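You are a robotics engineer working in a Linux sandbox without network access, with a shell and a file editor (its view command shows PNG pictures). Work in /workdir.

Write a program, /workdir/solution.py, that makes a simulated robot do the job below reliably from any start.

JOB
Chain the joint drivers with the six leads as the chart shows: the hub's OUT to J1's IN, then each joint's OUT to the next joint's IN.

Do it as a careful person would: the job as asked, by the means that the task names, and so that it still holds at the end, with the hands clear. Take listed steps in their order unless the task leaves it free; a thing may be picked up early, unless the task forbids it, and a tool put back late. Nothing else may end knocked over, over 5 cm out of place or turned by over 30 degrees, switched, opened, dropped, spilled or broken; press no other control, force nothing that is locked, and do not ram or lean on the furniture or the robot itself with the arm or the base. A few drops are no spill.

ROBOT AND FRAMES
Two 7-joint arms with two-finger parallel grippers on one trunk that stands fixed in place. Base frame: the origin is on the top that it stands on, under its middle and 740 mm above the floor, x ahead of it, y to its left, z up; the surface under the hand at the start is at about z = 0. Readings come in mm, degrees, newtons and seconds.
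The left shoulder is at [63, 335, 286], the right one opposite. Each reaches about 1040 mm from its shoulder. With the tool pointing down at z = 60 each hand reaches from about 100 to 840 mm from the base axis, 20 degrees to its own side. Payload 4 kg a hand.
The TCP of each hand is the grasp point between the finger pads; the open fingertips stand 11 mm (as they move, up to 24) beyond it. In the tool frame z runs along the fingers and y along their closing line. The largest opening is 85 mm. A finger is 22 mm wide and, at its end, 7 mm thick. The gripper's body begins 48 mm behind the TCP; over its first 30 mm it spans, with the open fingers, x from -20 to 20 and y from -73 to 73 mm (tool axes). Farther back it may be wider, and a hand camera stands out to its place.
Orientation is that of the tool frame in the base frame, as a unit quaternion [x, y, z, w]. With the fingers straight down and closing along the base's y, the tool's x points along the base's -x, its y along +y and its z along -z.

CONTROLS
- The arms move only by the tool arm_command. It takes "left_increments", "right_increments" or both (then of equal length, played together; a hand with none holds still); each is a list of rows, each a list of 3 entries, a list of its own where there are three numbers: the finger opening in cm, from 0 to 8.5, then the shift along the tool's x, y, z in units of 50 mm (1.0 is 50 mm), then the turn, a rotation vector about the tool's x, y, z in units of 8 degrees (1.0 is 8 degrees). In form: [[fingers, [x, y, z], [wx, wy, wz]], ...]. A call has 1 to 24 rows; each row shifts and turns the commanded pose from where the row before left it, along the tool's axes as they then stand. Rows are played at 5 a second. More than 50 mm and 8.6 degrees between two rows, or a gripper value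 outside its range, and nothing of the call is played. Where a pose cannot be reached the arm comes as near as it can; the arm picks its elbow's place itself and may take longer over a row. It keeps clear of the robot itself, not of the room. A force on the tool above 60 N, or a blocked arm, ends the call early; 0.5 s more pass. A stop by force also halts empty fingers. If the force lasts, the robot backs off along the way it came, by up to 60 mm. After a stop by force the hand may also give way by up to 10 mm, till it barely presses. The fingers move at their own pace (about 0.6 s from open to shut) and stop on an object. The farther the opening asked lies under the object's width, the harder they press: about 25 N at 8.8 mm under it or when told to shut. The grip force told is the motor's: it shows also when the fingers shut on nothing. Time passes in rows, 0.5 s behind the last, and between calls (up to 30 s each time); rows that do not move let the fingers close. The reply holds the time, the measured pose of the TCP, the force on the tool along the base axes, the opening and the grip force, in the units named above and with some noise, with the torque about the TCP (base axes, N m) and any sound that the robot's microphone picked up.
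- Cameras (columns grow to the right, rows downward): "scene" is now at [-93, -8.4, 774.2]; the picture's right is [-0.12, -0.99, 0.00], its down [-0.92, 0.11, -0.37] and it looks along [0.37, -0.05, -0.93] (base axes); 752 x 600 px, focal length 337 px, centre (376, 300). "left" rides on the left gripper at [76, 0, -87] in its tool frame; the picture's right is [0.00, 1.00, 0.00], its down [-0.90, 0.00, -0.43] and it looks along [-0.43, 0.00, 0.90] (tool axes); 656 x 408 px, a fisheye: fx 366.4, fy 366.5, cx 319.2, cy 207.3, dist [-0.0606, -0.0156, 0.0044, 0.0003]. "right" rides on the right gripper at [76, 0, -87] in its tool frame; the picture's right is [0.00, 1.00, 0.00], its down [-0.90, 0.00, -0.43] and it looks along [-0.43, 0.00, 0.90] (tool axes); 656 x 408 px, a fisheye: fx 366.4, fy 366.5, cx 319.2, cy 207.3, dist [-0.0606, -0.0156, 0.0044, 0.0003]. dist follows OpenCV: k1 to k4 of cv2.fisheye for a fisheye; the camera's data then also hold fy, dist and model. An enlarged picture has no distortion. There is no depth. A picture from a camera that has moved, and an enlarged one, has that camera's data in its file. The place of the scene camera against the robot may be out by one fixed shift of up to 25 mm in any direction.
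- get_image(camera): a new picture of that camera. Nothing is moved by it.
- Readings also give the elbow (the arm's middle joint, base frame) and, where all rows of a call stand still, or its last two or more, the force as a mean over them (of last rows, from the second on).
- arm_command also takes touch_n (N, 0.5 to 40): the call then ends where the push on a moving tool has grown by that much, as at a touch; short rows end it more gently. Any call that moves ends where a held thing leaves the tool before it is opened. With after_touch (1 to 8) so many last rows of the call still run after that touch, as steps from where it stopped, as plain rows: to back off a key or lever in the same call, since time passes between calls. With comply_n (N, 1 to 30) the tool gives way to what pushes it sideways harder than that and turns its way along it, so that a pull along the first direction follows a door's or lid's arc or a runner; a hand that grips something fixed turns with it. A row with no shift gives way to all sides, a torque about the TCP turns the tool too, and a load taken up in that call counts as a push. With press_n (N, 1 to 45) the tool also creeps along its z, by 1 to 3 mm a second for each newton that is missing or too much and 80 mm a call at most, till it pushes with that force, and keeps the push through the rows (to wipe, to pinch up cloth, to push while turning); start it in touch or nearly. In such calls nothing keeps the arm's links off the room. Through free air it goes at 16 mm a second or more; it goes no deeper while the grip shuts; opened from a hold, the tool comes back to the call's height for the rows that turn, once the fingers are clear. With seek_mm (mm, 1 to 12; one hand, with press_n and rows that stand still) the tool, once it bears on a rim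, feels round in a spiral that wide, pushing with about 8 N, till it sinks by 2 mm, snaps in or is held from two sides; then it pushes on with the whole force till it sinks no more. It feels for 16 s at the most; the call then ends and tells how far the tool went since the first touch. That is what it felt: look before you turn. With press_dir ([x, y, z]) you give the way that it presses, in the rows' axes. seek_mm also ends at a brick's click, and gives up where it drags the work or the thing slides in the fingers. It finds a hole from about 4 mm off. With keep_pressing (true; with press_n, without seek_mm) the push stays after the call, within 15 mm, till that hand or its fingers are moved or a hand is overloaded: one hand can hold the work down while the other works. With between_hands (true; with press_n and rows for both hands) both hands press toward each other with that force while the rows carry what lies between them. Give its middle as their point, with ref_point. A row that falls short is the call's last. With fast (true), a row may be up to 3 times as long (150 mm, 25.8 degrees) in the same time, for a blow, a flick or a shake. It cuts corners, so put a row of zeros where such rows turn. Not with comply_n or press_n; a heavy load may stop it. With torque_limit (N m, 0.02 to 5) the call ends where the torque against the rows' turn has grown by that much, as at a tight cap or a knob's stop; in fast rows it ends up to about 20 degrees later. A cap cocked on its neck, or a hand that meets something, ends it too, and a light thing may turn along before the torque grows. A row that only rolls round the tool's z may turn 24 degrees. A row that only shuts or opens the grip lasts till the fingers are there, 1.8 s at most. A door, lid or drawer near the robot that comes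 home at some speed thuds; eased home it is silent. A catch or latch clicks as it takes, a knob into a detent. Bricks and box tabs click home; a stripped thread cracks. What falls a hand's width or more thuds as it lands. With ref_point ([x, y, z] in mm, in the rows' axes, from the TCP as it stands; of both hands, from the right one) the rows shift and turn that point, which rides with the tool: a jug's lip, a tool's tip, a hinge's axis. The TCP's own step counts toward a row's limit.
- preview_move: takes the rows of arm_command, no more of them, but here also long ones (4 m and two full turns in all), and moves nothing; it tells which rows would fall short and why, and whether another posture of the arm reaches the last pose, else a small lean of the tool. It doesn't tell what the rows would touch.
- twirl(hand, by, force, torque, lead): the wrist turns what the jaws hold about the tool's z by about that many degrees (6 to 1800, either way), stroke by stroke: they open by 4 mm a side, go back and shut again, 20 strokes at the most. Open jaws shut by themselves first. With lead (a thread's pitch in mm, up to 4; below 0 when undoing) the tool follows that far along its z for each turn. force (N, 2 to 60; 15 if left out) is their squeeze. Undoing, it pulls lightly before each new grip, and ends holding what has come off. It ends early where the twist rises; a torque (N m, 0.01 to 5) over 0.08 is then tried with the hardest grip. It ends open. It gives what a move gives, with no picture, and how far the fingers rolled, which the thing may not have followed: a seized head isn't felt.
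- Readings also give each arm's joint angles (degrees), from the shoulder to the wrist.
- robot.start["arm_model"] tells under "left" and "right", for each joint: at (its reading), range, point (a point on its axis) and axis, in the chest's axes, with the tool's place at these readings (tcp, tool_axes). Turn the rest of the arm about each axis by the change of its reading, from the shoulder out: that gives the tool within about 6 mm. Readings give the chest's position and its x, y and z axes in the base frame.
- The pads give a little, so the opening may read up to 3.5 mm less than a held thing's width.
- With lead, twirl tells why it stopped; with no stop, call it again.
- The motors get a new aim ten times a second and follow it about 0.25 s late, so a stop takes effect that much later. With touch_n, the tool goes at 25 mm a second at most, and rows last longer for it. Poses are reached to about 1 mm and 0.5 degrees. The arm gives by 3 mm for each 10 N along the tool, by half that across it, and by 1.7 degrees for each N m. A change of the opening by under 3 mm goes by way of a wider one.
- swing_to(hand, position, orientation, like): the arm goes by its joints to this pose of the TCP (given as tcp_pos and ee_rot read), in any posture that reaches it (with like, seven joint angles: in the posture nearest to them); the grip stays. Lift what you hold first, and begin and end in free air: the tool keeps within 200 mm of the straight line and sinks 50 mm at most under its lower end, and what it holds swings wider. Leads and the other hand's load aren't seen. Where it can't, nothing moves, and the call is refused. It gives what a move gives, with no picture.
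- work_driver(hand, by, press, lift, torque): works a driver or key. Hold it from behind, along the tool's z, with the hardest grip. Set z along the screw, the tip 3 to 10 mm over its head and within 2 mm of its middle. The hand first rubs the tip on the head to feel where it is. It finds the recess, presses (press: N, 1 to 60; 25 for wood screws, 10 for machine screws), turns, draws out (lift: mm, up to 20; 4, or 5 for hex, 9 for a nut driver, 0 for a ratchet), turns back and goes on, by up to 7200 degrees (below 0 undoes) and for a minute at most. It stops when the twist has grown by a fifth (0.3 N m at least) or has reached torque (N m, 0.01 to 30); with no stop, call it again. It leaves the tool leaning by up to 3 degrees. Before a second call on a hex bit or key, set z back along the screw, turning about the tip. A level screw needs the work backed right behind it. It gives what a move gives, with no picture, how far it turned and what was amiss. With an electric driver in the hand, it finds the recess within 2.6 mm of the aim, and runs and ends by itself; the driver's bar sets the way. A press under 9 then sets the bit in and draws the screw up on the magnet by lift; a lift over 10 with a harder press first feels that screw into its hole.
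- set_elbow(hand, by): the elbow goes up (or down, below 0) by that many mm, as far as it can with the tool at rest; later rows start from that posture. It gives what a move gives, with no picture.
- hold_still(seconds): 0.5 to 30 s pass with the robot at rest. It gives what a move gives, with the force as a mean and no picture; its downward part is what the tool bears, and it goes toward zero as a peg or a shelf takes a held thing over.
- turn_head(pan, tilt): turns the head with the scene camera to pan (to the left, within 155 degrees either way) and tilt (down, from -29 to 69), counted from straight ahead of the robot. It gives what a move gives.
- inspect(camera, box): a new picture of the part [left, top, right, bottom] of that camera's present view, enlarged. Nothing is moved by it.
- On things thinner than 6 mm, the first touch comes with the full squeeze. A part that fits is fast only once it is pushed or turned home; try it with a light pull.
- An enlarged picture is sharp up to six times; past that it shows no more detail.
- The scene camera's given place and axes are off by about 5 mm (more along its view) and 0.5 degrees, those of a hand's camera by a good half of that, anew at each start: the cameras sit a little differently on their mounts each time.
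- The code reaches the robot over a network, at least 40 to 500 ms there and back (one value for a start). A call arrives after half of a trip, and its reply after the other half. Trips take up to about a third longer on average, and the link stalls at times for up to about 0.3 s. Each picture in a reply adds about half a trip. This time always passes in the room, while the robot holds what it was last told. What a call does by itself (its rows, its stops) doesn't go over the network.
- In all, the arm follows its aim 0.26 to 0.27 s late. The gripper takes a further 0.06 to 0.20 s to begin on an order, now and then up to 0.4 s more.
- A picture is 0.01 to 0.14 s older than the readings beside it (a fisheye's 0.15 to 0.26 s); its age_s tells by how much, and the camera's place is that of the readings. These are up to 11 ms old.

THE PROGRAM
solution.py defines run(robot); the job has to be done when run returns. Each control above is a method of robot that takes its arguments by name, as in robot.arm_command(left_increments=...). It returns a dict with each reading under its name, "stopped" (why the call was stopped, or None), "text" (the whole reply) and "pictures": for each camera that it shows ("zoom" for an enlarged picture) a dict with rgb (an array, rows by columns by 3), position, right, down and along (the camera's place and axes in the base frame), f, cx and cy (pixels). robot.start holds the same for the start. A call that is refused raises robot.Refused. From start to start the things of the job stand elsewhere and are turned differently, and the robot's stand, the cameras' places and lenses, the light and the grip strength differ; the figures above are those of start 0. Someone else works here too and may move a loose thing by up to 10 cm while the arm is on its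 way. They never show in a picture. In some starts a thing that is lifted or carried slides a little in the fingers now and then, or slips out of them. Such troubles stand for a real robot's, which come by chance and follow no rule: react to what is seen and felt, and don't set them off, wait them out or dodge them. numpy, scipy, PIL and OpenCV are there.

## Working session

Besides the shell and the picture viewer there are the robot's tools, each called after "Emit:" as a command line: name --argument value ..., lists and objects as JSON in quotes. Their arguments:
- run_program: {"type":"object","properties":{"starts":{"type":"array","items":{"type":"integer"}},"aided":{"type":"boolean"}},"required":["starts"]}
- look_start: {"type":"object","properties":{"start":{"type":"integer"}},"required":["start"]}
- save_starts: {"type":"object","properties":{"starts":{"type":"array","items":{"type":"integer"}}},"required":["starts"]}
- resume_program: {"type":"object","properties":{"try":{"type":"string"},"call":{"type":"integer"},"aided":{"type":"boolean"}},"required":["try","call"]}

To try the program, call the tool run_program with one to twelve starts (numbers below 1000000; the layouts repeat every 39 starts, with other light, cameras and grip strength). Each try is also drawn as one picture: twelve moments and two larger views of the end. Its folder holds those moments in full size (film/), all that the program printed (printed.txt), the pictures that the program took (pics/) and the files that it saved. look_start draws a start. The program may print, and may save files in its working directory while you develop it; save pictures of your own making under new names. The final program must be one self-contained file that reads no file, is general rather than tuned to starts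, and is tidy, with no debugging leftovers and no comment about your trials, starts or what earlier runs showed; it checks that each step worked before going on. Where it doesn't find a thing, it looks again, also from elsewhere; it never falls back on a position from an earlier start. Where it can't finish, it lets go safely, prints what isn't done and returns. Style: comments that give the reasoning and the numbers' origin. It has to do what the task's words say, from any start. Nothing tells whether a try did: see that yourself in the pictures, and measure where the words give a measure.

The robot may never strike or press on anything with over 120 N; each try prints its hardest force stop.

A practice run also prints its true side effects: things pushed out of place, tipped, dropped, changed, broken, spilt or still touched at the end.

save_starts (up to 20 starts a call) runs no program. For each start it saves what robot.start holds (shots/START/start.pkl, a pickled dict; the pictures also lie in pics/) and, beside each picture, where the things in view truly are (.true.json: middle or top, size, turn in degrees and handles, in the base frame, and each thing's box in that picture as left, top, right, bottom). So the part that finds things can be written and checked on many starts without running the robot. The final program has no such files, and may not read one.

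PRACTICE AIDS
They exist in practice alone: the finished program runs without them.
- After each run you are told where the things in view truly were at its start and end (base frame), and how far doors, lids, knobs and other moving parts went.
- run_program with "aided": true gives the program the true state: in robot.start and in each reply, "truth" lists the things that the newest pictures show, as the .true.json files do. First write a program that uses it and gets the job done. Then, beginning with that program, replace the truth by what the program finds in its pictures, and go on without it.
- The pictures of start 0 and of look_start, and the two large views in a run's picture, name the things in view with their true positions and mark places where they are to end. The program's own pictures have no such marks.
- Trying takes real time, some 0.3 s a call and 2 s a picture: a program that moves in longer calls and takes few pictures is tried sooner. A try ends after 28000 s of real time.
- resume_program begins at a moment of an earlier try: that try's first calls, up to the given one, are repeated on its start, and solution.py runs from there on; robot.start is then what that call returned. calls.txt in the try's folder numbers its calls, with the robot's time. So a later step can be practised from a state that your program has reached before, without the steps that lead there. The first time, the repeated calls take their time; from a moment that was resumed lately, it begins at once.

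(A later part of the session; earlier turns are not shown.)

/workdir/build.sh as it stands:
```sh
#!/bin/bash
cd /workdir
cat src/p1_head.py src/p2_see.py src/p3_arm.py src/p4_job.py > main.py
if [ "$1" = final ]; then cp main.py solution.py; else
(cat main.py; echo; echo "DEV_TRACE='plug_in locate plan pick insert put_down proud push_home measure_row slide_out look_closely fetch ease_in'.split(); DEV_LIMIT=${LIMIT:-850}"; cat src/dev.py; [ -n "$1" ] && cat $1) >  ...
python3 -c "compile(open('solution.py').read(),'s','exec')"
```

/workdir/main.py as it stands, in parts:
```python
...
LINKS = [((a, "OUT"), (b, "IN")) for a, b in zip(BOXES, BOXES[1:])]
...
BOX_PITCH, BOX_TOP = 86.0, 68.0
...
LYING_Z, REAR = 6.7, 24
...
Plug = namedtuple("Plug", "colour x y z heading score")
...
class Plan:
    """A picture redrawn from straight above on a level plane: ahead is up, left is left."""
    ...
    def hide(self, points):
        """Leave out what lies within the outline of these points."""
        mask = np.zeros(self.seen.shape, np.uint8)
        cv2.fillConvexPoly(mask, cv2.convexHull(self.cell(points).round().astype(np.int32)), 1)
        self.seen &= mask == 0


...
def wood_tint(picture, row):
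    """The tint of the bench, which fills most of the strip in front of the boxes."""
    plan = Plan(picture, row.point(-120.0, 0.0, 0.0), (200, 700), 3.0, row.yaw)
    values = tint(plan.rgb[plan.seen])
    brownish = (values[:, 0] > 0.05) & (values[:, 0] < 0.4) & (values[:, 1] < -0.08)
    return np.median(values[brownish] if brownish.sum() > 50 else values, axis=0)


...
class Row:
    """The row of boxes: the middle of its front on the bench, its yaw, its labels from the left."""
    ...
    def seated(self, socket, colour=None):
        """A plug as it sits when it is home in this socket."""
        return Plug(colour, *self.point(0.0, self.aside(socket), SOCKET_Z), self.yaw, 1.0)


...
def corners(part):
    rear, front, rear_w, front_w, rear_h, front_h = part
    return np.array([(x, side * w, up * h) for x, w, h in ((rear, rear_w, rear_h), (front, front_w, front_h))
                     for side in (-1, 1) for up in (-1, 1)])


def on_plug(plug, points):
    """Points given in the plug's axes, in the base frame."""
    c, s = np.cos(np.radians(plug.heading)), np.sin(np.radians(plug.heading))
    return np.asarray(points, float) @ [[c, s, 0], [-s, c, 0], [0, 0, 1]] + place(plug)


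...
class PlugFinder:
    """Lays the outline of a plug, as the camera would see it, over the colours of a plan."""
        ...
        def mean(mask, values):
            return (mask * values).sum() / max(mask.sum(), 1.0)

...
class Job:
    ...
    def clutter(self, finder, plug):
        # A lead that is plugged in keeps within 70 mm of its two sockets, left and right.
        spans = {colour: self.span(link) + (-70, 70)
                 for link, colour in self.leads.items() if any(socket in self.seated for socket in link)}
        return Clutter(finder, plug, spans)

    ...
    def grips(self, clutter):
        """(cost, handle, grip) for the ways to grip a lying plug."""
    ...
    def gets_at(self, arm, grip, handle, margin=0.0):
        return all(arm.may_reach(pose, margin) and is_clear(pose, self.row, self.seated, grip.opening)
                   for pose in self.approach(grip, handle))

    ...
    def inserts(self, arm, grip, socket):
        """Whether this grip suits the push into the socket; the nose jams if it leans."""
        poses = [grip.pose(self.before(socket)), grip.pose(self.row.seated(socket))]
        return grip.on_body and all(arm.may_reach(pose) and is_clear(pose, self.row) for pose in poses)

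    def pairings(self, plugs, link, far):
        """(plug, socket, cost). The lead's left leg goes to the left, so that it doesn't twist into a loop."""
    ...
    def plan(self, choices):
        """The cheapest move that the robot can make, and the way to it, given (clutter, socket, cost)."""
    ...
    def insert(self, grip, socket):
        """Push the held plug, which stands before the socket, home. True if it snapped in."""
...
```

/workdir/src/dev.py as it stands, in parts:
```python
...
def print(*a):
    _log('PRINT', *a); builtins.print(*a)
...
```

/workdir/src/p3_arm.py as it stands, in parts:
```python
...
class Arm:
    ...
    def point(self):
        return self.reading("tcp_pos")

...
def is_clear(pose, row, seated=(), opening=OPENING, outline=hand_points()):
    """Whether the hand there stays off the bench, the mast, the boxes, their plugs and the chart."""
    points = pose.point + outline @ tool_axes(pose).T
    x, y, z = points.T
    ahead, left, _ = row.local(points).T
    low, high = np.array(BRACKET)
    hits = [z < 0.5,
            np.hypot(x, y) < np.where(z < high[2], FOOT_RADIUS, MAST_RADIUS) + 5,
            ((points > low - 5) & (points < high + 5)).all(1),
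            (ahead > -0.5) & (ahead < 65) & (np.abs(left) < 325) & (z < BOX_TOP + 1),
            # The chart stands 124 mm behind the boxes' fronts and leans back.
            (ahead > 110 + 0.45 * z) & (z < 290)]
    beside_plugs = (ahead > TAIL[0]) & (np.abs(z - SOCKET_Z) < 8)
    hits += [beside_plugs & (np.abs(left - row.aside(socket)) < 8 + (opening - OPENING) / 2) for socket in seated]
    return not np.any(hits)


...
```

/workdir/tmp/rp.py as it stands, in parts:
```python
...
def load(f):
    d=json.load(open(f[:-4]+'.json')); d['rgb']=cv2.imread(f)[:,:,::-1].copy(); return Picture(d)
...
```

```bash
cd /workdir && cat src/p2_see.py
```

```text
# ---------------------------------------------------------------------------- seeing

class Picture:
    """One picture with its camera; shift corrects the camera's given place."""

    def __init__(self, data, shift=(0.0, 0.0, 0.0)):
        self.data = data
        self.rgb = np.asarray(data["rgb"])
        self.eye = np.asarray(data["position"], float) + shift
        self.axes = np.array([data["right"], data["down"], data["along"]], float)

    def pixel(self, points):
        d = self.data
        x, y, z = np.moveaxis((np.asarray(points, float) - self.eye) @ self.axes.T, -1, 0)
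        if d.get("dist") is None:
            scale = 1.0 / np.maximum(z, 1e-6)
        else:
            radius = np.maximum(np.hypot(x, y), 1e-9)
            angle = np.minimum(np.arctan2(radius, z), 1.3)
            scale = angle * np.polyval([*d["dist"][::-1], 1.0], angle ** 2) / radius
        return np.stack([d["cx"] + d["f"] * x * scale,
                         d["cy"] + (d.get("fy") or d["f"]) * y * scale], -1)

    def sample(self, points):
        """The colours at a grid of points, and which of the points the picture shows."""
        uv = self.pixel(points).astype(np.float32)
        rgb = cv2.remap(self.rgb, uv[..., 0], uv[..., 1], cv2.INTER_LINEAR)
        height, width = self.rgb.shape[:2]
        seen = (uv >= 1).all(-1) & (uv[..., 0] < width - 2) & (uv[..., 1] < height - 2)
        return rgb.astype(np.float32), seen & rgb.any(-1)


class Plan:
    """A picture redrawn from straight above on a level plane: ahead is up, left is left."""

    def __init__(self, picture, middle, size, step, yaw=0.0):
        self.eye, self.step = picture.eye, step
        self.ahead, self.left = turn("z", yaw).T[:2]
        self.corner = np.asarray(middle, float) + (size[0] * self.ahead + size[1] * self.left) / 2
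        rows, columns = np.mgrid[:int(size[0] / step) + 1, :int(size[1] / step) + 1]
        self.points = self.point(columns, rows)
        self.rgb, self.seen = picture.sample(self.points)

    def point(self, column, row):
        return self.corner - self.step * (np.multiply.outer(row, self.ahead)
                                          + np.multiply.outer(column, self.left))

    def cell(self, points):
        """Where points at any height show in the plan, as (column, row)."""
        rays = np.asarray(points, float) - self.eye
        on_plane = self.eye + rays * ((self.corner[2] - self.eye[2]) / rays[..., 2:])
        return (self.corner - on_plane) @ np.array([self.left, self.ahead]).T / self.step

    def hide(self, points):
        """Leave out what lies within the outline of these points."""
        mask = np.zeros(self.seen.shape, np.uint8)
        cv2.fillConvexPoly(mask, cv2.convexHull(self.cell(points).round().astype(np.int32)), 1)
        self.seen &= mask == 0


def tint(rgb):
    """Two colour ratios and the brightness, as logarithms; the 6 calms the grain in the dark."""
    log = np.log(rgb + 6.0)
    return np.stack([log[..., 0] - log[..., 1], log[..., 2] - log[..., 1], log.mean(-1)], -1)


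def wood_tint(picture, row):
    """The tint of the bench, which fills most of the strip in front of the boxes."""
    plan = Plan(picture, row.point(-120.0, 0.0, 0.0), (200, 700), 3.0, row.yaw)
    values = tint(plan.rgb[plan.seen])
    brownish = (values[:, 0] > 0.05) & (values[:, 0] < 0.4) & (values[:, 1] < -0.08)
    return np.median(values[brownish] if brownish.sum() > 50 else values, axis=0)


def colour_shares(rgb, seen, wood):
    """For each colour, how surely each sample shows it (0 to 1)."""
    values = (tint(rgb) - wood).astype(np.float32)
    distances = []
    for pale, deep in np.array(list(COLOURS.values()), np.float32):
        offset, span = values[..., :2] - pale, deep - pale
        along = np.clip(offset @ span / (span @ span), 0, 1)
        distances.append(((offset - along[..., None] * span) ** 2).sum(-1))
    weights = np.exp((np.min(distances, axis=0) - distances) / (2 * 0.07 ** 2))
    shares = dict(zip(COLOURS, weights / weights.sum(0) * seen))
    # The fingers, the mast and the hub are as colourless as the white lead, but far darker.
    shares["white"] = shares["white"] * np.clip((values[..., 2] + 0.7) / 0.3, 0, 1)
    return shares


class Row:
    """The row of boxes: the middle of its front on the bench, its yaw, its labels from the left."""

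    def __init__(self, middle, yaw, labels):
        self.middle, self.yaw, self.labels = np.array([*middle[:2], 0.0]), yaw, labels
        self.ahead = turn("z", yaw)[:, 0]

    def point(self, ahead, left, z):
        return self.middle + turn("z", self.yaw) @ [ahead, left, z]

    def local(self, point):
        return (np.asarray(point) - self.middle) @ turn("z", self.yaw)

    def aside(self, socket):
        box, port = socket
        offset = 0.0 if box == "HUB" else SOCKET_ASIDE if port == "IN" else -SOCKET_ASIDE
        return (3 - self.labels.index(box)) * BOX_PITCH + offset

    def seated(self, socket, colour=None):
        """A plug as it sits when it is home in this socket."""
        return Plug(colour, *self.point(0.0, self.aside(socket), SOCKET_Z), self.yaw, 1.0)


def label_templates():
    lines = [line.split() for line in FONT.strip().splitlines()]
    hub, letter, *digits = [np.array([[c == "#" for c in line] for line in glyph], np.float32)
                            for glyph in zip(*lines)]
    # The hub's print is light on dark, the drivers' is dark on orange.
    images = [hub] + [1 - np.hstack([letter, digit]) for digit in digits]
    templates = []
    for image in images:
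        margin = 30 - image.shape[1]
        image = np.pad(np.kron(image, np.ones((2, 2), np.float32)), ((1, 1), (margin, margin)),
                       constant_values=float(image is not hub))
        templates.append(cv2.GaussianBlur(image, (0, 0), 1.0))
    return templates


def read_row(picture):
    """Find the seven labels in a scene picture. Returns a rough Row, or None."""
    templates = label_templates()
    for yaw in (0, 8, -8, 16, -16, 24, -24):
        plan = Plan(picture, (320.0, -50.0, BOX_TOP), (400, 1100), 1.0, yaw)
        red = plan.rgb[..., 0] * plan.seen
        matches = np.array([cv2.matchTemplate(red, t, cv2.TM_CCOEFF_NORMED) for t in templates])
        best, spots, scores = matches.max(0), [], []
        for _ in BOXES:
            r, c = np.unravel_index(best.argmax(), best.shape)
            spots.append(plan.point(c + 29.5, r + 16.5))
            scores.append(matches[:, max(r - 3, 0):r + 4, max(c - 5, 0):c + 6].max((1, 2)))
            best[max(r - 30, 0):r + 31, max(c - 55, 0):c + 56] = -1
        order = np.argsort(-np.array(spots) @ plan.left)
        spots, scores = np.array(spots)[order], np.array(scores)[order]
        # Each label occurs once, which settles look-alikes such as 5 and 6.
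        slots, names = linear_sum_assignment(-scores)
        stride, middle = np.polyfit(3 - np.arange(7), spots, 1)
        astray = spots - middle - np.outer(3 - np.arange(7), stride)
        if (scores[slots, names].min() > 0.6 and np.abs(astray).max() < 6
                and abs(np.linalg.norm(stride) - BOX_PITCH) < 6):
            yaw = np.degrees(np.arctan2(-stride[0], stride[1]))
            return Row(middle - LABEL_BEHIND_FACE * turn("z", yaw)[:, 0], yaw,
                       [BOXES[n] for n in names])
    return None


def mount_error(picture, tcp, axes):
    """How far a hand camera really is from its given place, in tool axes, or None.

    The shut fingers show as two grey strips with a dark seam 2 mm wide between them.
    The seam's end is a known point of the tool, so what it seems to be off is the camera's.
    """
    y, z = np.meshgrid(np.arange(-16, 16, 0.1), SEAM_END + np.arange(-28, 20, 0.1))
    rgb, _ = picture.sample(tcp + np.stack([np.full_like(y, PAD_HALF), y, z], -1) @ axes.T)
    light = tint(rgb)[..., 2]
    strip = cv2.blur(light, (41, 1))
    contrast = np.minimum(np.roll(strip, 31, 1), np.roll(strip, -31, 1)) - cv2.blur(light, (19, 1))
    column = 55 + contrast[:200, 55:-55].mean(0).argmax()
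    level = np.median(contrast[:200, column])
    if level < 0.2:
        return None
    end = np.cumsum(np.clip(contrast[:, column], 0, level) - level / 2).argmax()
    error = np.array([0.0, -y[0, column], SEAM_END - z[end, 0]])
    # One point tells nothing about a shift along the line of sight.
    sight = np.array([PAD_HALF, 0.0, SEAM_END]) - (picture.eye - tcp) @ axes
    return error - sight * (error @ sight) / (sight @ sight)


def find_sockets(picture, row):
    """The drivers' sockets in a picture taken from above the row, as {socket: place}.

    They show as dark rectangles on orange. The whole pattern is first slid over the
    picture, since the rough row may be 35 mm out; then each rectangle is centred.
    """
    here = row.local(picture.eye)
    plan = Plan(picture, row.point(0.0, here[1], SOCKET_Z), (120, 340), 0.25, row.yaw)
    light = np.log(plan.rgb[..., 0] + 6.0)
    slope = -here[0] / (here[2] - SOCKET_Z)
    size = (np.array([SOCKET_SIZE[0], SOCKET_SIZE[1] * slope]) / plan.step).astype(int) | 1
    inside = cv2.blur(light, tuple(size))
    sides = [np.roll(cv2.blur(light, box), sign * shift, axis) for sign in (-1, 1)
             for box, shift, axis in (((9, size[1]), size[0] // 2 + 8, 1), ((size[0], 5), size[1] // 2 + 5, 0))]
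    darker = np.clip(np.min(sides, axis=0) - inside, 0, 1.5) * plan.seen
    sockets = [(box, port) for box in BOXES[1:] for port in ("IN", "OUT")
               if abs(row.aside((box, port)) - here[1]) < 120]
    if len(sockets) < 2:
        return {}
    cells = [plan.cell(place(row.seated(s))).round().astype(int) for s in sockets]
    reach, wide = int(40 / plan.step), cv2.dilate(darker, np.ones((9, 9)))
    votes = sum(wide[r - reach:r + reach + 1, c - reach:c + reach + 1] for c, r in cells)
    slide = np.array(np.unravel_index(votes.argmax(), votes.shape))[::-1] - reach
    found = {}
    for socket, (c, r) in zip(sockets, cells + slide):
        patch = darker[r - 14:r + 15, c - 14:c + 15]
        if patch.max() > 0.3:
            rows, columns = np.nonzero(patch > 0.85 * patch.max())
            found[socket] = plan.point(c - 14 + columns.mean(), r - 14 + rows.mean())
    return found


def fit_row(row, sightings):
    """The row laid through (socket, place) pairs, or None if they are too few or disagree."""
    for _ in range(3):
        if len(sightings) < 4:
            return None
        asides = np.array([row.aside(socket) for socket, _ in sightings])
        places = np.array([point[:2] for _, point in sightings])
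        stride = np.polyfit(asides, places, 1)[0]
        stride /= np.linalg.norm(stride)
        middles = places - np.outer(asides, stride)
        astray = np.linalg.norm(middles - np.median(middles, axis=0), axis=1)
        if astray.max() < 2.5:
            return Row(middles.mean(0), np.degrees(np.arctan2(-stride[0], stride[1])), row.labels)
        sightings = [s for s, miss in zip(sightings, astray) if miss < astray.max()]
    return None


def corners(part):
    rear, front, rear_w, front_w, rear_h, front_h = part
    return np.array([(x, side * w, up * h) for x, w, h in ((rear, rear_w, rear_h), (front, front_w, front_h))
                     for side in (-1, 1) for up in (-1, 1)])


def on_plug(plug, points):
    """Points given in the plug's axes, in the base frame."""
    c, s = np.cos(np.radians(plug.heading)), np.sin(np.radians(plug.heading))
    return np.asarray(points, float) @ [[c, s, 0], [-s, c, 0], [0, 0, 1]] + place(plug)


def drawn_out(plug, mm):
    x, y, _ = on_plug(plug, [-mm, 0.0, 0.0])
    return plug._replace(x=x, y=y)


def body_middle(plug):
    return on_plug(plug, [-12.0, 0.0, 0.0])


def gap(plug, other):
    return float(np.linalg.norm((body_middle(plug) - body_middle(other))[:2]))


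class PlugFinder:
    """Lays the outline of a plug, as the camera would see it, over the colours of a plan."""

    PARTS = np.array([corners(part) for part in (NOSE, BODY, BOOT, TAIL)])
    HALO = corners((-24.0, 4.0, 12.5, 12.5, 6.5, 6.5))

    def __init__(self, plan, wood):
        self.plan = plan
        self.shares = colour_shares(plan.rgb, plan.seen, wood)

    def outline(self, plug, shapes):
        """Masks of the shapes in a window round the plug, and that window."""
        cells = self.plan.cell(on_plug(plug, shapes))
        limit = self.plan.seen.shape[::-1]
        low = np.clip(np.floor(cells.min((0, 1))).astype(int) - 1, 0, np.subtract(limit, 1))
        high = np.clip(np.ceil(cells.max((0, 1))).astype(int) + 2, low + 1, limit)
        masks = []
        for shape in cells:
            # Drawn three times as fine and shrunk, so that the fit moves by less than a cell.
            fine = np.zeros(3 * (high - low)[::-1], np.uint8)
            hull = cv2.convexHull(np.round((shape - low) * 48 + 16).astype(np.int32))
            cv2.fillConvexPoly(fine, hull, 255, shift=4)
            masks.append(cv2.resize(fine, tuple(high - low), interpolation=cv2.INTER_AREA)
                         .astype(np.float32) / 255)
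        return masks, np.s_[low[1]:high[1], low[0]:high[0]]

    def evidence(self, plug):
        """Square mm that speak for this pose: lead colour on the body, bare metal on the nose."""
        (nose, *rest), window = self.outline(plug, self.PARTS)
        coloured = np.max(rest, axis=0)
        own, wood, metal = (self.shares[name][window] for name in (plug.colour, "wood", "white"))
        nose_fit = metal - wood - (own if plug.colour != "white" else 0)
        total = (coloured * (own - wood)).sum() + 0.7 * (nose * (1 - coloured) * nose_fit).sum()
        return total * self.plan.step ** 2

    def refine(self, plug, finest):
        """Nudge the plug forward, sideways and round its middle while the evidence grows."""
        best, stride = self.evidence(plug), 2.0
        while stride >= finest:
            moved = False
            for forward, left, swing in ((1, 0, 0), (0, 1, 0), (0, 0, 1)):
                for size in (stride, -stride):
                    # 3 degrees round the body's middle, 12 mm back, are 0.63 mm at the origin.
                    x, y, _ = on_plug(plug, [forward * size, (left + 0.63 * swing) * size, 0])
                    trial = plug._replace(x=x, y=y, heading=wrap(plug.heading + 3 * swing * size))
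                    value = self.evidence(trial)
                    if value > best:
                        plug, best, moved = trial, value, True
                        break
            if not moved:
                stride /= 2
        return plug

    def rate(self, plug):
        """The plug with its score: 1 if its colour fills body and boot and the bench surrounds it."""
        (nose, body, boot, _, halo), window = self.outline(plug, np.vstack([self.PARTS, [self.HALO]]))
        own, wood = self.shares[plug.colour][window], self.shares["wood"][window]
        others = sum(self.shares[name][window] for name in LEADS if name != plug.colour)

        def mean(mask, values):
            return (mask * values).sum() / max(mask.sum(), 1.0)

        # A cable across the body hides a quarter of it at most, so most of it has to show the colour.
        rim = halo * (1 - np.max([nose, body, boot], axis=0))
        return plug._replace(score=float(
            mean(body, own) * (1 + mean(body, others)) - mean(rim, 1 - wood - others)
            - 0.25 * mean(nose * (1 - body), wood) - 0.3 * mean(boot * (1 - body), 1 - own - others)))

    def find(self, colour, finest=0.5):
        """All plugs of this colour that lie on the plan's plane, the surest first."""
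        plan, own = self.plan, self.shares[colour]
        # A body fills a 12 mm square, which no cable does, but not a 40 mm one.
        small, large = (cv2.blur(own, (int(mm / plan.step) | 1,) * 2) for mm in (12, 40))
        thick = np.where(large < 0.62, small, 0)
        found = []
        for _ in range(10):
            r, c = np.unravel_index(thick.argmax(), thick.shape)
            if thick[r, c] < 0.55:
                break
            cv2.circle(thick, (int(c), int(r)), int(14 / plan.step), 0, -1)
            guesses = [Plug(colour, *(plan.point(c, r) + ahead * turn("z", heading)[:, 0]), heading, 0.0)
                       for heading in range(-180, 180, 20) for ahead in (6, 12, 18)]
            # The two ends look much alike, above all on the white plug, so both ways round are fitted.
            first = max(guesses, key=self.evidence)
            second = max((g for g in guesses if abs(wrap(g.heading - first.heading)) > 120), key=self.evidence)
            found.append(self.rate(max((self.refine(g, finest) for g in (first, second)), key=self.evidence)))
        plugs = []
        for plug in sorted(found, key=lambda p: -p.score):
            if plug.score > 0.45 and all(gap(plug, other) > 14 for other in plugs):
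                plugs.append(plug)
        return plugs

    def proud(self, home):
        """How far a plug stands out from its home in a socket, or None if it isn't there."""
        def fit(mm):
            masks, window = self.outline(drawn_out(home, mm), self.PARTS[1:3])
            mask = np.max(masks, axis=0)
            return (mask * self.shares[home.colour][window]).sum() / mask.sum()

        out = max(np.arange(-3, 14, 0.5), key=fit)
        return float(out) if fit(out) > 0.55 else None

    def follow(self, plug):
        """Follow the cable from a plug's boot. Returns its course, 5 mm to a step, and where it shows."""
        own = self.shares[plug.colour]
        # Where another lead lies over it, it most likely runs on beneath that one.
        either = own + 0.3 * sum(self.shares[name] for name in LEADS if name != plug.colour)
        course, shows, heading = [on_plug(plug, [-30.0, 0.0, 2.0 - LYING_Z])], [False], plug.heading
        bends = np.arange(-40, 41, 4)
        while len(course) < 26:
            ways = -np.array([turn("z", heading + bend)[:, 0] for bend in bends])
            cells = self.plan.cell(course[-1] + np.arange(3, 14)[:, None, None] * ways).astype(np.float32)
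            values = cv2.remap(either, cells[..., 0], cells[..., 1], cv2.INTER_LINEAR).mean(0)
            best = (cv2.blur(values, (1, 5)).ravel() - np.abs(bends) / 400).argmax()
            if values[best] < 0.15:
                break
            heading += bends[best]
            course.append(course[-1] + 5 * ways[best])
            shows.append(values[best] > 0.55)
        return np.array(course), shows


class Clutter:
    """What lies round one plug, apart from that plug and its own stretch of cable.

    The cable of a lead that is plugged in hangs up to 42 mm over the bench. Caught between the
    fingers it hooks on the pads and tears its plug out, so it counts for much more than a loose one.
    """

    def __init__(self, finder, plug, spans):
        self.finder, self.plug, plan = finder, plug, finder.plan
        self.course, self.shows = finder.follow(plug)
        # The plug's outline is taken 2 mm wide all round, for its blurred edge.
        swollen = np.array([corners(np.add(part, (-2, 2, 2, 2, 0, 0))) for part in (NOSE, BODY, BOOT)])
        parts, window = finder.outline(plug, swollen)
        nose, itself = np.zeros((2, *plan.seen.shape), np.uint8)
        nose[window], itself[window] = parts[0] > 0.5, np.max(parts, axis=0) > 0.5
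        cv2.polylines(itself, [plan.cell(self.course).round().astype(np.int32)], False, 1, round(9 / plan.step))

        def wider_than(mm, layer):
            return cv2.morphologyEx(layer.astype(np.uint8), cv2.MORPH_OPEN, np.ones((round(mm / plan.step),) * 2)) > 0

        self.loose, self.hanging = np.zeros((2, *plan.seen.shape), bool)
        for name in LEADS:
            # The nose is as colourless as the white lead.
            shows = (finder.shares[name] > 0.6) & ((itself if name == plug.colour else nose * (name == "white")) == 0)
            # A colour fringe is thinner than a cable's 4 mm, a patch of glare wider than a plug's 15.
            shows = wider_than(2, shows) & ~wider_than(30, shows)
            low, high = spans.get(name, (0, 0))
            hangs = (plan.points[..., 1] > low) & (plan.points[..., 1] < high)
            self.hanging |= shows & hangs
            self.loose |= shows & ~hangs
        self.plugs = wider_than(9, self.loose | self.hanging)

    def holds(self):
        """(handle, back) for each place to grip: the body, the nose, and the cable every 10 mm.

        On the cable, the handle is where the plug would lie if the cable ran straight on from there.
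        """
        holds = [(self.plug, back) for back in (14, 17, 20, REAR, 3, -12)]
        for i in range(3, len(self.course) - 2, 2):
            if all(self.shows[i - 1:i + 1]):
                dx, dy, _ = self.course[i - 2] - self.course[i + 2]
                handle = Plug(self.plug.colour, *self.course[i, :2], LYING_Z, np.degrees(np.arctan2(dy, dx)), 0.0)
                holds.append((drawn_out(handle, -30 - 5 * i), 30 + 5 * i))
        return holds

    def area(self, layer, points):
        """Square mm of a layer that show within the outline of these points."""
        (mask,), window = self.finder.outline(Plug(None, 0.0, 0.0, 0.0, 0.0, 0.0), np.array([points]))
        return float((mask * layer[window]).sum()) * self.finder.plan.step ** 2

    def in_the_way(self, handle, grip, goal=None):
        """The cost of what the fingers meet as they come down for this grip and then slide to the goal."""
        def space(half_width, top):
            lean = np.tan(np.radians(grip.pitch))
            box = [(x - grip.back + lean * z, y, z - LYING_Z)
                   for x in (-13, 13) for y in (-half_width, half_width) for z in (4, top)]
            return np.vstack([on_plug(end, box) for end in (handle, goal or handle)])

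        # On the body the tips pass over loose cables beside it; on the cable they would pinch them.
        inner = grip.opening / 2
        return (min(self.area(self.hanging, space(inner + 5, 42)), 80) / 2.5
                + self.area(self.loose, space(inner + 4 if grip.on_cable else 7, 12)) / 8
                + self.area(self.plugs, space(inner + 9, 12)) / 5)

    def covers(self, plug, back):
        """Square mm of other leads that lie over the plug ahead of fingers that grip this far back."""
        box = [(x, y, z) for x in (max(11 - back, BOOT[0]), 12) for y in (-10, 10) for z in (0, 30)]
        flat = np.multiply(box, (1, 0.6, 0.2))
        return self.area(self.hanging, on_plug(plug, box)) + self.area(self.loose, on_plug(plug, flat))

    def crossed(self, spot):
        """Square mm of hanging cable in a strip from the plug to this spot."""
        return self.area(self.hanging, np.vstack([on_plug(p, corners(BODY)) for p in (self.plug, spot)]))

    def crowding(self, spot):
        """The cost of picking the plug up again from this spot."""
        unseen = self.area(~self.finder.plan.seen, on_plug(spot, corners((-34, 12, 12, 12, 0, 0))))
        near = self.area(self.loose | self.hanging, on_plug(spot, corners((-40, 14, 26, 26, 0, 0))))
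        return self.in_the_way(spot, Grip(17, 0, False)) + self.covers(spot, 17) / 10 + near / 100 + unseen / 200
```

```bash
cd /workdir && ls -d */ | tail -30; ls tries 2>/dev/null | tail -14; cat sm.py | head -70
```

```text
bak/
pics/
runs/
shots/
src/
start0/
tmp/
import sys,re
# one line per attempt
for run in sys.argv[1].split(','):
    lo=int(sys.argv[2]) if len(sys.argv)>2 else 0; hi=int(sys.argv[3]) if len(sys.argv)>3 else 999
    print('==',run); cur=None; out=[]; t=0; n=0
    for i,l in enumerate(open(f'runs/{run}/dev.log')):
        m=re.match(r'\s+#(\d+) t(\d+)',l)
        if m: n,t=m.groups()
        if l.startswith('> plug_in'): cur=[f'{len(out)} L{i+1} #{n} t{t}']; out.append(cur)
        if cur is None: continue
        if l.startswith('> pick'):
            m=re.search(r'M\((\S+) (\w)\w+ (\w+)\((\S+?)\.\d,(\S+?)\.\d,\d+,h(\S+?)\.\d,s(\S+?)\) \(\'(\w+)\', \'(\w)\w+\'\) G\((\S+), (\S+), (\w)\w+, (\w)\w+\) (\w)',l); c,a,col,x,y,h,sc,b,p,bk,pi,rv,wd,d=m.groups()
            cur.append(f'{a} {col}({x},{y},h{h},{sc}) {b}{p} c{c} g{bk}/{pi}{"R" if rv=="T" else ""}{"" if wd=="T" else "n"} {"dir" if d=="T" else "stg"}')
        if l.startswith(('< pick False','< pick None')): cur.append('MISS')
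        if l.startswith('< pick M') and ')+' in l: cur.append('high'+re.search(r'\)(\+\S+)',l).group(1))
        if l.startswith('< pick M') and d=='T' and l.strip().endswith('False)'): cur.append('->stg')
        if l.startswith('< ease_in'): cur.append('EASE' if 'True' in l else 'EASE-FAIL')
        if l.startswith('< look_closely None'): cur.append('NOTSEEN')
        if l.startswith('< slide_out'): m=re.search(r'\w+\((\S+?)\.\d,(\S+?)\.\d',l[18:]); cur.append(f'slide({m.group(1)},{m.group(2)})')
        if l.startswith('> put_down'): cur.append('ROLL' if 'roll' in l else 'put')
        if l.startswith('> fetch'): cur.append('FETCH')
        if 'leant' in l: cur.append(f'LEANT#{n}')
        if l.startswith('PRINT Stop') or 'Traceback' in l: cur.append(l.strip())
        if l.startswith('> push_home'): cur.append('PUSH')
        if l.startswith('< proud None'): cur.append('GONE')
        if l.startswith('< insert'): cur.append('in' if 'True' in l else 'NOT-IN')
        if 'heard: pop' in l: cur.append(f'POP#{n}')
        if 'left the tool' in l: cur.append(f'slip#{n}')
        if 'changed by as' in l: cur.append(f'touch#{n}')
        if 'passed its limit' in l: cur.append(f'FORCE#{n}')
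        if 'seek_mm' in l: cur.append('seek')
        if re.search(r't\d+ swing',l): cur.append('~')
    for c in out[lo:hi]: print(' '.join(c))
```

```bash
cd /workdir && grep -n "proud\|push_home" runs/025_start19/dev.log | head -80; grep -h "^< proud" runs/025_*/dev.log | sort | uniq -c | sort -k4 -n | awk '{printf "%s:%s ", $4,$1}'
```

```text
67:> proud _ [HUB OUT] white 
68:< proud 1.0
104:> proud _ [J1 IN] white 
105:< proud 1.0
147:> proud _ [J2 IN] blue 
148:< proud 1.5
189:> proud _ [J1 OUT] blue 
190:< proud 1.0
230:> proud _ [J2 OUT] yellow 
231:< proud 0.5
280:> proud _ [J3 IN] yellow 
281:< proud 4.0
285:> proud _ [J3 IN] yellow 
286:< proud 4.0
287:> push_home [J3 IN] 4.0 
296:< push_home None
338:> proud _ [J4 IN] green 
339:< proud 3.0
382:> proud _ [J3 OUT] green 
383:< proud 4.0
387:> proud _ [J3 OUT] green 
388:< proud 3.0
438:> proud _ [J4 OUT] purple 
439:< proud 3.5
443:> proud _ [J4 OUT] purple 
444:< proud 3.0
483:> proud _ [J5 IN] purple 
484:< proud 3.5
490:> proud _ [J5 IN] purple 
491:< proud 3.5
492:> push_home [J5 IN] 3.5 
504:< push_home None
578:> proud _ [J5 OUT] red 
579:< proud 3.0
689:> proud _ [J6 IN] red 
690:< proud 4.0
694:> proud _ [J6 IN] red 
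695:< proud 3.5
696:> push_home [J6 IN] 3.5 
705:< push_home None
711:> proud _ [J5 OUT] red 
712:< proud 4.0
718:> proud _ [J5 OUT] red 
719:< proud 3.0
720:> proud _ [J5 IN] purple 
721:< proud 4.0
725:> proud _ [J5 IN] purple 
726:< proud 4.0
727:> push_home [J5 IN] 4.0 
736:< push_home None
740:> proud _ [J6 IN] red 
741:< proud 4.0
747:> proud _ [J6 IN] red 
748:< proud 3.0
749:> proud _ [J3 OUT] green 
750:< proud 5.0
756:> proud _ [J3 OUT] green 
757:< proud 3.5
758:> push_home [J3 OUT] 3.5 
768:< push_home None
769:> proud _ [J3 IN] yellow 
770:< proud 4.0
774:> proud _ [J3 IN] yellow 
775:< proud 4.0
776:> push_home [J3 IN] 4.0 
785:< push_home None
791:> proud _ [J4 OUT] purple 
792:< proud 2.5
793:> proud _ [J4 IN] green 
794:< proud 3.0
795:> proud _ [J1 OUT] blue 
796:< proud 3.5
800:> proud _ [J1 OUT] blue 
801:< proud 3.0
805:> proud _ [J1 IN] white 
806:< proud 4.0
810:> proud _ [J1 IN] white 
811:< proud 3.0
812:> proud _ [J2 OUT] yellow 
813:< proud 4.0
-3.0:1 -2.0:1 -1.5:1 -1.0:7 -0.5:9 None:3 0.0:20 0.5:54 1.0:73 1.5:33 2.0:24 2.5:15 3.0:12 3.5:7 4.0:14 4.5:2 5.0:1 5.5:1 13.5:1 
```

```bash
cd /workdir && python3 sm.py 025_start1 | grep -v "c[0-4]\.[0-9] g[0-9]*/-\?[0-9]*R\?n\? dir in$"; grep -n -A16 "proud 13.5" runs/025_start1/dev.log | cut -c1-200
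```

```text
== 025_start1
2 L112 #76 t115 r blu(197,39,h20,0.99) J2I c5.7 g24/-10R dir slide(183,25) in
5 L251 #165 t240 r yel(235,-47,h-37,0.69) J2O c23.9 g65/10n stg MISS
6 L282 #185 t269 r yel(242,-29,h-23,0.71) J2O c28.4 g45/-10Rn stg touch#205 MISS
7 L317 #208 t307 r yel(249,-13,h-11,0.62) J2O c24.7 g45/0n stg touch#224 MISS
8 L347 #226 t337 NOTSEEN
9 L363 #233 t344 NOTSEEN r yel(252,-6,h-12,0.51) J2O c50.2 g55/10n stg touch#251 MISS
10 L394 #253 t372 ~ ~ NOTSEEN
11 L444 #294 t423 NOTSEEN
12 L466 #308 t439 ~ ~ ~ ~ NOTSEEN
13 L514 #348 t498 NOTSEEN l yel(251,0,h-18,0.68) J2O c44.9 g65/0n stg touch#371 MISS
14 L550 #373 t532 NOTSEEN l yel(209,-166,h-49,0.56) J2O c15.2 g45/0 stg MISS
15 L603 #414 t577 NOTSEEN l yel(250,0,h-12,0.47) J2O c51.8 g105/15 stg touch#436 slide(230,-45)
16 L643 #440 t610 l yel(238,-4,h-6,0.73) J2O c37.6 g55/10 stg touch#460 slide(240,-54)
17 L679 #462 t638 l yel(241,-15,h-12,0.70) J2O c32.6 g65/10 stg touch#476 slide(241,-50)
18 L709 #478 t660 l yel(243,-22,h-15,0.70) J2O c41.7 g65/10 stg touch#500 slide(241,-57)
19 L747 #502 t690 l yel(241,-25,h-18,0.67) J2O c52.2 g85/15n stg MISS
20 L777 #520 t718 l yel(242,-23,h-17,0.67) J2O c44.5 g65/10R stg touch#543 slide(238,-58)
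21 L816 #545 t755 l yel(241,-29,h-20,0.81) J2O c47.2 g65/10 stg touch#566 slide(238,-49)
22 L853 #568 t792 l yel(240,-31,h-23,0.82) J2O c45.3 g65/10n stg slide(236,-51)
23 L893 #594 t828 l yel(238,-35,h-23,0.84) J2O c49.1 g65/15 stg POP#614 slide(235,-55) GONE PUSH touch#640
24 L974 #646 t893 l yel(245,-34,h-11,0.83) J2O c48.8 g55/0 stg slide(237,-53)
25 L1012 #671 t927 l yel(234,-57,h-22,0.84) J2O c13.8 g14/0n dir touch#686 high+2.6 touch#689 put touch#696
31 L1282 #846 t1162 ~ ~ r red(175,230,h11,0.88) J6I c1.5 g17/10 dir FETCH in ~ ~
32 L1356 #902 t1273 l red(175,-298,h-43,0.89) J5O c11.0 g14/15n stg put PRINT Stopped: dev time limit ~
948:< proud 13.5
949-> push_home [J1 OUT] 13.5 
950-   #631 preview l every row is in reach
951-   #632 t871 arm_c l  [240.9   8.2 124.6] F [-0.7  0.3  0.4] w 21.9 q [ 74  23  18 117 -10  41 130]  
952-   #633 t872 arm_c l  [240.9   8.2 124.6] F [-0.4  0.4  0. ] w 21.9 q [ 74  23  18 117 -10  41 130]  
953-   #634 t873 arm_c l  [238.9   7.3 121.4] F [ 0.4  0.1 -0.2] w 21.9 q [ 75  24  19 117 -12  41 131]  
954-   #635 t876 arm_c l {'touch_n': 6} [238.3   7.6  60.9] F [ 0.5 -0.2 -0.1] w 21.9 q [ 71  31  14 120 -15  30 134]  
955-   #636 t878 arm_c l  [238.3   7.6  60.9] F [0.1 0.4 0.2] w 0.0 q [ 71  31  14 120 -15  30 134]  
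956-   #637 t880 arm_c l {'press_n': 22} [256.9   8.5  61.2] F [-21.5   0.8   5.9] w 0.0 q [ 68  32  14 118 -14  32 136]  
957-   #638 t882 arm_c l {'press_n': 1.5} [256.9   8.   60.9] F [-1.7  0.3  0.8] w 0.0 q [ 68  32  14 119 -14  31 136]  
958-   #639 t884 arm_c l  [256.9   7.6  60.7] F [-2.4 -2.   0.2] w 21.4 q [ 68  32  14 119 -14  31 136]  
959-   #640 t886 arm_c l {'touch_n': 5} [257.1   7.9  72.1] F [-1.9  0.3  1. ] w 21.7 q [ 68  30  14 118 -13  33 135] stopped in row 5 (left hand): the force on the tool changed by as much as was aske
960-   #641 t887 arm_c l {'touch_n': 7} [245.6   9.   71.4] F [-0.1  0.  -0.1] w 44.7 q [ 70  30  14 120 -13  32 133]  
961-   #642 t890 arm_c l {'touch_n': 5} [246.3  10.3 121.1] F [ 0.1 -0.9  0.9] w 44.7 q [ 71  24  15 117  -9  41 130]  
962-< push_home None
963-> proud _ [J1 IN] white 
964-< proud 0.0
```

```bash
cd /workdir && python3 sm.py 025_start1 0 6; sed -n 196,262p runs/025_start1/dev.log | grep -v "^   #" | cut -c1-260; cat tmp/rp.py; cat tmp/t_twin.py
```

```text
== 025_start1
0 L25 #21 t33 r whi(114,110,h23,0.85) HUBO c1.5 g17/10 dir in
1 L69 #49 t76 r whi(157,45,h-58,0.79) J1I c0.0 g14/0 dir in
2 L112 #76 t115 r blu(197,39,h20,0.99) J2I c5.7 g24/-10R dir slide(183,25) in
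3 L159 #105 t161 r blu(241,-22,h-11,0.94) J1O c0.0 g14/0 dir in
4 L208 #138 t200 r yel(192,-108,h-40,0.83) J3I c0.0 g14/0 dir in
5 L251 #165 t240 r yel(235,-47,h-37,0.69) J2O c23.9 g65/10n stg MISS
< insert True
> proud _ [J1 OUT] blue 
< proud 1.0
< plug_in None
> plug_in [[J2 OUT] [J3 IN]] 
> locate yellow 
< locate [[yel(224.2,-49.2,7,h-43.0,s0.83) yel(191.6,-108.9,7,h-40.0,s0.77)] _]
> plan [[C:yel(191.6,-108.9,7,h-40.0,s0.77) [J3 IN] 5.3] [C:yel(224.2,-49.2,7,h-43.0,s0.83) [J2 OUT] 0.0]] 
< plan [M(5.3 right yel(191.6,-108.9,7,h-40.0,s0.77) ('J3', 'IN') G(14, 0, False, True) True) []]
> look_closely yel(191.6,-108.9,7,h-40.0,s0.77) 
< look_closely C:yel(192.1,-108.8,7,h-40.0,s0.83)
> plan [[C:yel(192.1,-108.8,7,h-40.0,s0.83) [J3 IN] 0.0]] 
< plan [M(0.0 right yel(192.1,-108.8,7,h-40.0,s0.83) ('J3', 'IN') G(14, 0, False, True) True) []]
> pick M(0.0 right yel(192.1,-108.8,7,h-40.0,s0.83) ('J3', 'IN') G(14, 0, False, True) True) [] 
< pick M(0.0 right yel(192.1,-108.8,7,h-40.0,s0.83) ('J3', 'IN') G(14, 0, False, True) True)
> insert G(14, 0, False, True) [J3 IN] 
< insert True
> proud _ [J3 IN] yellow 
< proud 1.0
< plug_in None
> plug_in [[J2 OUT] [J3 IN]] 
> locate yellow 
< locate [[yel(235.9,-46.5,7,h-37.0,s0.75)] _]
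> plan [[C:yel(235.9,-46.5,7,h-37.0,s0.75) [J2 OUT] 0.0]] 
< plan [M(47.2 right yel(235.9,-46.5,7,h-37.0,s0.75) ('J2', 'OUT') G(65, 0, False, True) False) []]
> look_closely yel(235.9,-46.5,7,h-37.0,s0.75) 
# offline replay of planning situations from dev logs
import sys,json,glob,re,pickle
sys.path.insert(0,'/workdir')
from main import *
st=pickle.load(open('/workdir/shots/0/start.pkl','rb'))
class R: start=st
def load(f):
    d=json.load(open(f[:-4]+'.json')); d['rgb']=cv2.imread(f)[:,:,::-1].copy(); return Picture(d)
def cases(run):
    """yield (attempt, job, clutter, socket, line) at each pick"""
    lines=open(f'/workdir/runs/{run}/dev.log').read().split('\n')
    m=re.search(r'ROW Row\(\[ *(\S+) +(\S+).*?\],(\S+)\)','\n'.join(lines)); row=Row((float(m[1]),float(m[2])),float(m[3]),"HUB J2 J1 J4 J3 J6 J5".split())
    pics=[f for f in sorted(glob.glob(f'/workdir/runs/{run}/pics/*.png'),key=lambda f:int(f.split('/')[-1].split('_')[0])) if not f.split('/')[-1].startswith('000')]
    job=Job(R); job.row=row; k=-1; n=-1
    for l in lines:
        if re.search(r'#\d+ (get_image|inspect)',l): k+=1
        if l.startswith('> plug_in'): n+=1
        if l.startswith('< insert True'): job.seated[socket]=col
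        m=re.match(r"> pick M\(\S+ (\w+) (\w+)\((\S+?),(\S+?),.*?\('(\w+)', '(\w+)'\)",l)
        if m:
            col=[c for c in LEADS if c.startswith(m[2])][0]; x,y=float(m[3]),float(m[4]); socket=(m[5],m[6])
            job.leads[next(k for k in LINKS if socket in k)]=col
            job.arm=job.arms[m[1]=='left']
            def get(k=k,x=x,y=y,col=col):
                pic=load(pics[k]); plan=Plan(pic,(x-40,y,LYING_Z),(240,300),0.7)
                plan.hide([row.point(a, b, z) for a in (0, 65) for b in (-320, 320) for z in (0, BOX_TOP)])
                for s in job.seated: plan.hide(on_plug(row.seated(s), corners((-30, 0, 9, 9, 7, 7))))
                f=PlugFinder(plan,wood_tint(pic,row)); ps=f.find(col,0.25)
                return job.clutter(f,min(ps,key=lambda p:np.hypot(p.x-x,p.y-y))) if ps else None
            yield n,job,get,socket,l
import re,glob,numpy as np
AS={('HUB','OUT'):258,('J2','IN'):190,('J2','OUT'):154,('J1','IN'):104,('J1','OUT'):68,('J4','IN'):18,('J4','OUT'):-18,('J3','IN'):-68,('J3','OUT'):-104,('J6','IN'):-154,('J5','IN'):-240,('J5','OUT'):-276}
rows=[]
for f in sorted(glob.glob('runs/02[05]_*/dev.log')):
    t=open(f).read(); m=re.search(r'ROW Row\(\[ *(\S+) +(\S+)',t); fx,my=float(m[1]),float(m[2])
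    at=t.split('> plug_in')[1:]
    P=lambda a:[(c,float(x),float(y),float(h)) for c,x,y,h in re.findall(r'(\w+)\((\S+?),(\S+?),7,h(\S+?),',re.search(r'< locate.*',a).group(0))] if '< locate' in a else []
    for i,(a,b) in enumerate(zip(at,at[1:])):
        pa,pb=P(a),P(b)
        if len(pa)==2 and len(pb)==1 and '< insert True' in a and pa[0][0]==pb[0][0] and 'fetch' not in a:
            m=re.search(r"> pick M\(\S+ \w+ \w+\((\S+?),(\S+?),.*?\('(\w+)', '(\w+)'",a); x,y=float(m[1]),float(m[2])
            pa.sort(key=lambda p:np.hypot(p[1]-x,p[2]-y)); sy=my+AS[m[3],m[4]]
            n=next((k+1 for k,c in enumerate(at[i+1:]) if '< insert True' in c),99)
            s=np.sign(pa[0][2]-pa[1][2])
            rows.append((f.split('/')[1],pa[0][0],m[3]+m[4][0],pa[0][1]-fx,s*(pa[0][2]-sy),s*pa[0][3],pa[1][1]-fx,s*(pa[1][2]-sy),s*pa[1][3],pb[0][1]-fx,s*(pb[0][2]-sy),s*pb[0][3],n))
rows.sort(key=lambda r:r[7])
for r in rows: print(r[0][2:].replace('_start',':'),*r[1:3],' | ',*[f'{v:.0f}' for v in r[3:6]],' | ',*[f'{v:.0f}' for v in r[6:9]],' -> ',*[f'{v:.0f}' for v in r[9:12]],'' if r[12]==1 else f'  n={r[12]}')
```

```bash
cd /workdir && cat > tmp/rs.py <<'E'
# offline replay of the survey plan: best feasible moves per plug
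import sys; sys.path.insert(0,'/workdir/tmp')
from rp import *
def surveys(run):
    lines=open(f'/workdir/runs/{run}/dev.log').read().split('\n')
    m=re.search(r'ROW Row\(\[ *(\S+) +(\S+).*?\],(\S+)\)','\n'.join(lines)); row=Row((float(m[1]),float(m[2])),float(m[3]),"HUB J2 J1 J4 J3 J6 J5".split())
    pics=[f for f in sorted(glob.glob(f'/workdir/runs/{run}/pics/*.png'),key=lambda f:int(f.split('/')[-1].split('_')[0])) if not f.split('/')[-1].startswith('000')]
    job=Job(R); job.row=row; k=-1; n=-1; job.arm=job.arms[0]; link=None
    for l in lines:
        if re.search(r'#\d+ (get_image|inspect)',l): k+=1
        m=re.match(r'> plug_in \[\[(\w+) (\w+)\]',l)
        if m: n+=1; link=next(x for x in LINKS if x[0]==(m[1],m[2]))
        m=re.match(r"> pick M\(\S+ (\w+) (\w+)\((\S+?),(\S+?),.*?\('(\w+)', '(\w+)'\)",l)
        if m: socket=(m[5],m[6]); job.arm=job.arms[m[1]=='left']
        if l.startswith('< insert True'): job.seated[socket]=col
        if l.startswith('> locate'): col=l.split()[2]
        if l.startswith('< locate') and link:
            job.leads[link]=col
            ps=[Plug(col,float(x),float(y),LYING_Z,float(h),float(s)) for x,y,h,s in re.findall(r'\w+\((\S+?),(\S+?),7,h(\S+?),s(\S+?)\)',l)]
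            def get(k=k,ps=ps):
                pic=load(pics[k]); plan=Plan(pic,(110,np.mean([p.y for p in ps]),LYING_Z),(380,600),1.0)
                plan.hide([row.point(a, b, z) for a in (0, 65) for b in (-320, 320) for z in (0, BOX_TOP)])
                for s in job.seated: plan.hide(on_plug(row.seated(s), corners((-30, 0, 9, 9, 7, 7))))
                return PlugFinder(plan,wood_tint(pic,row))
            yield n,job,link,ps,get
def best(job,clutter,socket,top=3):
    out=[]
    for cost,handle,grip in sorted(job.grips(clutter),key=lambda o:o[0]):
        for arm in job.arms:
            if job.gets_at(arm,grip,handle):
                d=grip.on_body and job.inserts(arm,grip,socket)
                out.append((round(cost+8*(not d),1),arm.hand[0],tuple(grip[:4]),d))
        if len(out)>40: break
    return sorted(out)[:top]
if __name__=='__main__':
    for n,job,link,ps,get in surveys(sys.argv[1]):
        if str(n) in sys.argv[2:]:
            f=get()
            for p,s,e in job.pairings(ps,link,False):
                print(n,np.round(p[1:5]),s,round(e,1),best(job,job.clutter(f,p),s))
E
python3 tmp/rs.py 025_start1 4 5; sed -i 's/beside_plugs = (ahead > TAIL\[0\])/beside_plugs = (ahead > BOOT[0])/' src/p3_arm.py; ./build.sh final; python3 tmp/rs.py 025_start1 4 5
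```

```text
4 [ 192. -109.    7.  -40.] ('J3', 'IN') 5.3 [(0.0, 'l', (14, 0, False, True), True), (0.0, 'r', (14, 0, False, True), True), (0.5, 'l', (17, 0, False, True), True)]
4 [224. -49.   7. -43.] ('J2', 'OUT') 0.0 [(15.8, 'l', (45, 0, False, False), False), (15.8, 'r', (45, 0, False, False), False), (16.8, 'l', (45, -10, False, False), False)]
5 [236. -46.   7. -37.] ('J2', 'OUT') 0.0 [(47.2, 'l', (65, 0, False, True), False), (47.2, 'r', (65, 0, False, True), False), (48.2, 'l', (65, -10, False, True), False)]
4 [ 192. -109.    7.  -40.] ('J3', 'IN') 5.3 [(0.0, 'l', (14, 0, False, True), True), (0.0, 'r', (14, 0, False, True), True), (0.5, 'l', (17, 0, False, True), True)]
4 [224. -49.   7. -43.] ('J2', 'OUT') 0.0 [(0.0, 'l', (14, 0, False, True), True), (0.0, 'r', (14, 0, False, True), True), (1.0, 'l', (14, -10, False, True), True)]
5 [236. -46.   7. -37.] ('J2', 'OUT') 0.0 [(15.8, 'l', (45, 0, False, False), False), (15.8, 'r', (45, 0, False, False), False), (16.9, 'l', (45, 10, False, False), False)]
```

```bash
cd /workdir && python3 sm.py 025_start13 | grep -v "c[0-4]\.[0-9] g[0-9]*/-\?[0-9]*R\?n\? dir in$"; python3 sm.py 025_start8,025_start6,025_start11 | grep -v "c[0-4]\.[0-9] g[0-9]*/-\?[0-9]*R\?n\? dir in$"
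```

```text
== 025_start13
2 L127 #91 t139 r blu(97,62,h-3,0.77) J2I c11.0 g14/30 stg put
4 L225 #159 t238 NOTSEEN
5 L240 #166 t245 NOTSEEN r blu(94,10,h-3,0.53) J1O c30.0 g14/40 stg put
6 L281 #194 t288 r blu(109,77,h-39,0.76) J1O c12.0 g14/40 stg put touch#218
7 L323 #222 t334 r blu(145,97,h-31,0.61) J1O c32.0 g14/0 dir slide(126,91) in touch#254 GONE GONE
8 L385 #263 t392 ~ ~ l blu(215,55,h-3,0.54) J1O c19.2 g125/10 stg touch#338 slide(171,78)
9 L477 #342 t495 ~ ~ ~ ~ ~ ~ ~ ~ ~ ~ ~ ~ PRINT Stopped: no loose blue plug can be found ~
== 025_start8
1 L64 #44 t74 r whi(75,89,h-35,0.84) J1I c1.5 g17/-10 dir seek in
2 L110 #72 t125 ~ ~ ~ ~ ~ ~ ~ ~ r blu(101,63,h5,0.76) J2I c10.2 g14/22 stg put
4 L213 #145 t274 ~ ~ l blu(112,0,h-58,0.76) J1O c12.0 g14/40 stg put
5 L253 #172 t329 ~ ~ r blu(95,70,h-48,0.79) J1O c10.5 g17/-20 stg put
7 L338 #226 t429 r yel(118,-26,h14,0.87) J2O c10.2 g14/22 stg put
8 L372 #247 t465 r yel(162,-22,h3,0.85) J2O c1.5 g17/10 dir seek EASE in touch#282 PUSH
12 L581 #385 t711 l pur(156,-277,h14,0.88) J4O c6.2 g24/15R dir seek in
13 L634 #422 t776 l pur(142,-241,h-58,0.88) J5I c8.0 g14/0 stg put
14 L693 #468 t813 l pur(135,-236,h-59,0.86) J5I c5.0 g20/0R dir in
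15 L751 #509 t873 ~ ~ r red(207,235,h40,0.74) J5O c22.7 g135/10n stg touch#528 MISS
16 L784 #531 t918 r red(207,234,h38,0.78) J5O c28.9 g145/22n stg touch#545 slide(138,219)
17 L814 #547 t947 r red(168,222,h34,0.93) J5O c12.5 g20/-20n stg put
18 L849 #568 t982 r red(163,203,h14,0.92) J5O c10.0 g17/0n stg FETCH touch#595
19 L892 #597 t1056 ~ ~ l red(139,-191,h32,0.82) J5O c9.2 g14/10 stg slip#614 put
21 L974 #648 t1151 l red(51,-98,h63,0.90) J6I c1.0 g14/-10 dir in PUSH ~ ~ ~
== 025_start6
1 L63 #43 t87 r whi(165,56,h-51,0.87) J1I c0.0 g14/0 dir seek in
2 L106 #70 t136 r blu(229,37,h0,0.95) J2I c16.8 g75/10 stg slide(222,18)
3 L141 #92 t166 r blu(221,15,h-3,0.96) J2I c2.5 g14/-10n dir touch#107 high+3.5 in
6 L274 #176 t291 r yel(205,-114,h-52,0.82) J3I c0.0 g14/0 dir seek in
7 L321 #207 t344 ~ ~ l gre(146,-191,h27,0.92) J4I c0.0 g14/0 dir seek in
8 L376 #246 t414 l gre(183,-247,h-57,0.91) J3O c0.0 g14/0 dir seek in
10 L465 #303 t504 l pur(184,-305,h-63,0.81) J5I c15.8 g75/0 stg slide(180,-270)
11 L600 #425 t565 l pur(179,-272,h-64,0.87) J5I c0.0 g14/0 dir seek in
12 L646 #454 t616 ~ ~ r red(183,243,h6,0.88) J6I c1.5 g17/10 dir FETCH seek in touch#499 ~ ~
13 L721 #511 t742 l red(199,-303,h-32,0.90) J5O c20.5 g45/10n stg slide(222,-277)
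14 L777 #554 t775 l red(224,-278,h-23,0.90) J5O c15.8 g75/0 stg slide(206,-270)
15 L814 #577 t804 l red(210,-276,h-19,0.85) J5O c14.2 g45/0 stg MISS
16 L873 #624 t851 l red(210,-276,h-19,0.84) J5O c17.2 g65/10 stg slide(192,-268)
17 L916 #653 t889 l red(198,-291,h-27,0.92) J5O c6.8 g24/0Rn dir slide(177,-263) seek in ~ ~ ~
== 025_start11
7 L296 #180 t313 l gre(129,-249,h-74,0.94) J3O c0.0 g14/0 dir seek in
9 L377 #229 t395 ~ ~ ~ ~ ~ ~ ~ ~ l pur(175,-296,h-64,0.89) J5I c15.8 g55/-10 stg slide(174,-276)
10 L529 #368 t497 l pur(174,-277,h-63,0.91) J5I c10.0 g14/-20 stg put
12 L663 #471 t581 ~ ~ r red(233,228,h9,0.87) J5O c11.0 g20/-20 stg put
13 L703 #498 t630 r red(135,184,h-27,0.87) J5O c3.2 g24/15 dir FETCH in ~ ~
14 L768 #544 t730 l red(169,-169,h53,0.90) J6I c0.0 g14/0 dir slide(157,-185) in ~ ~ ~
```

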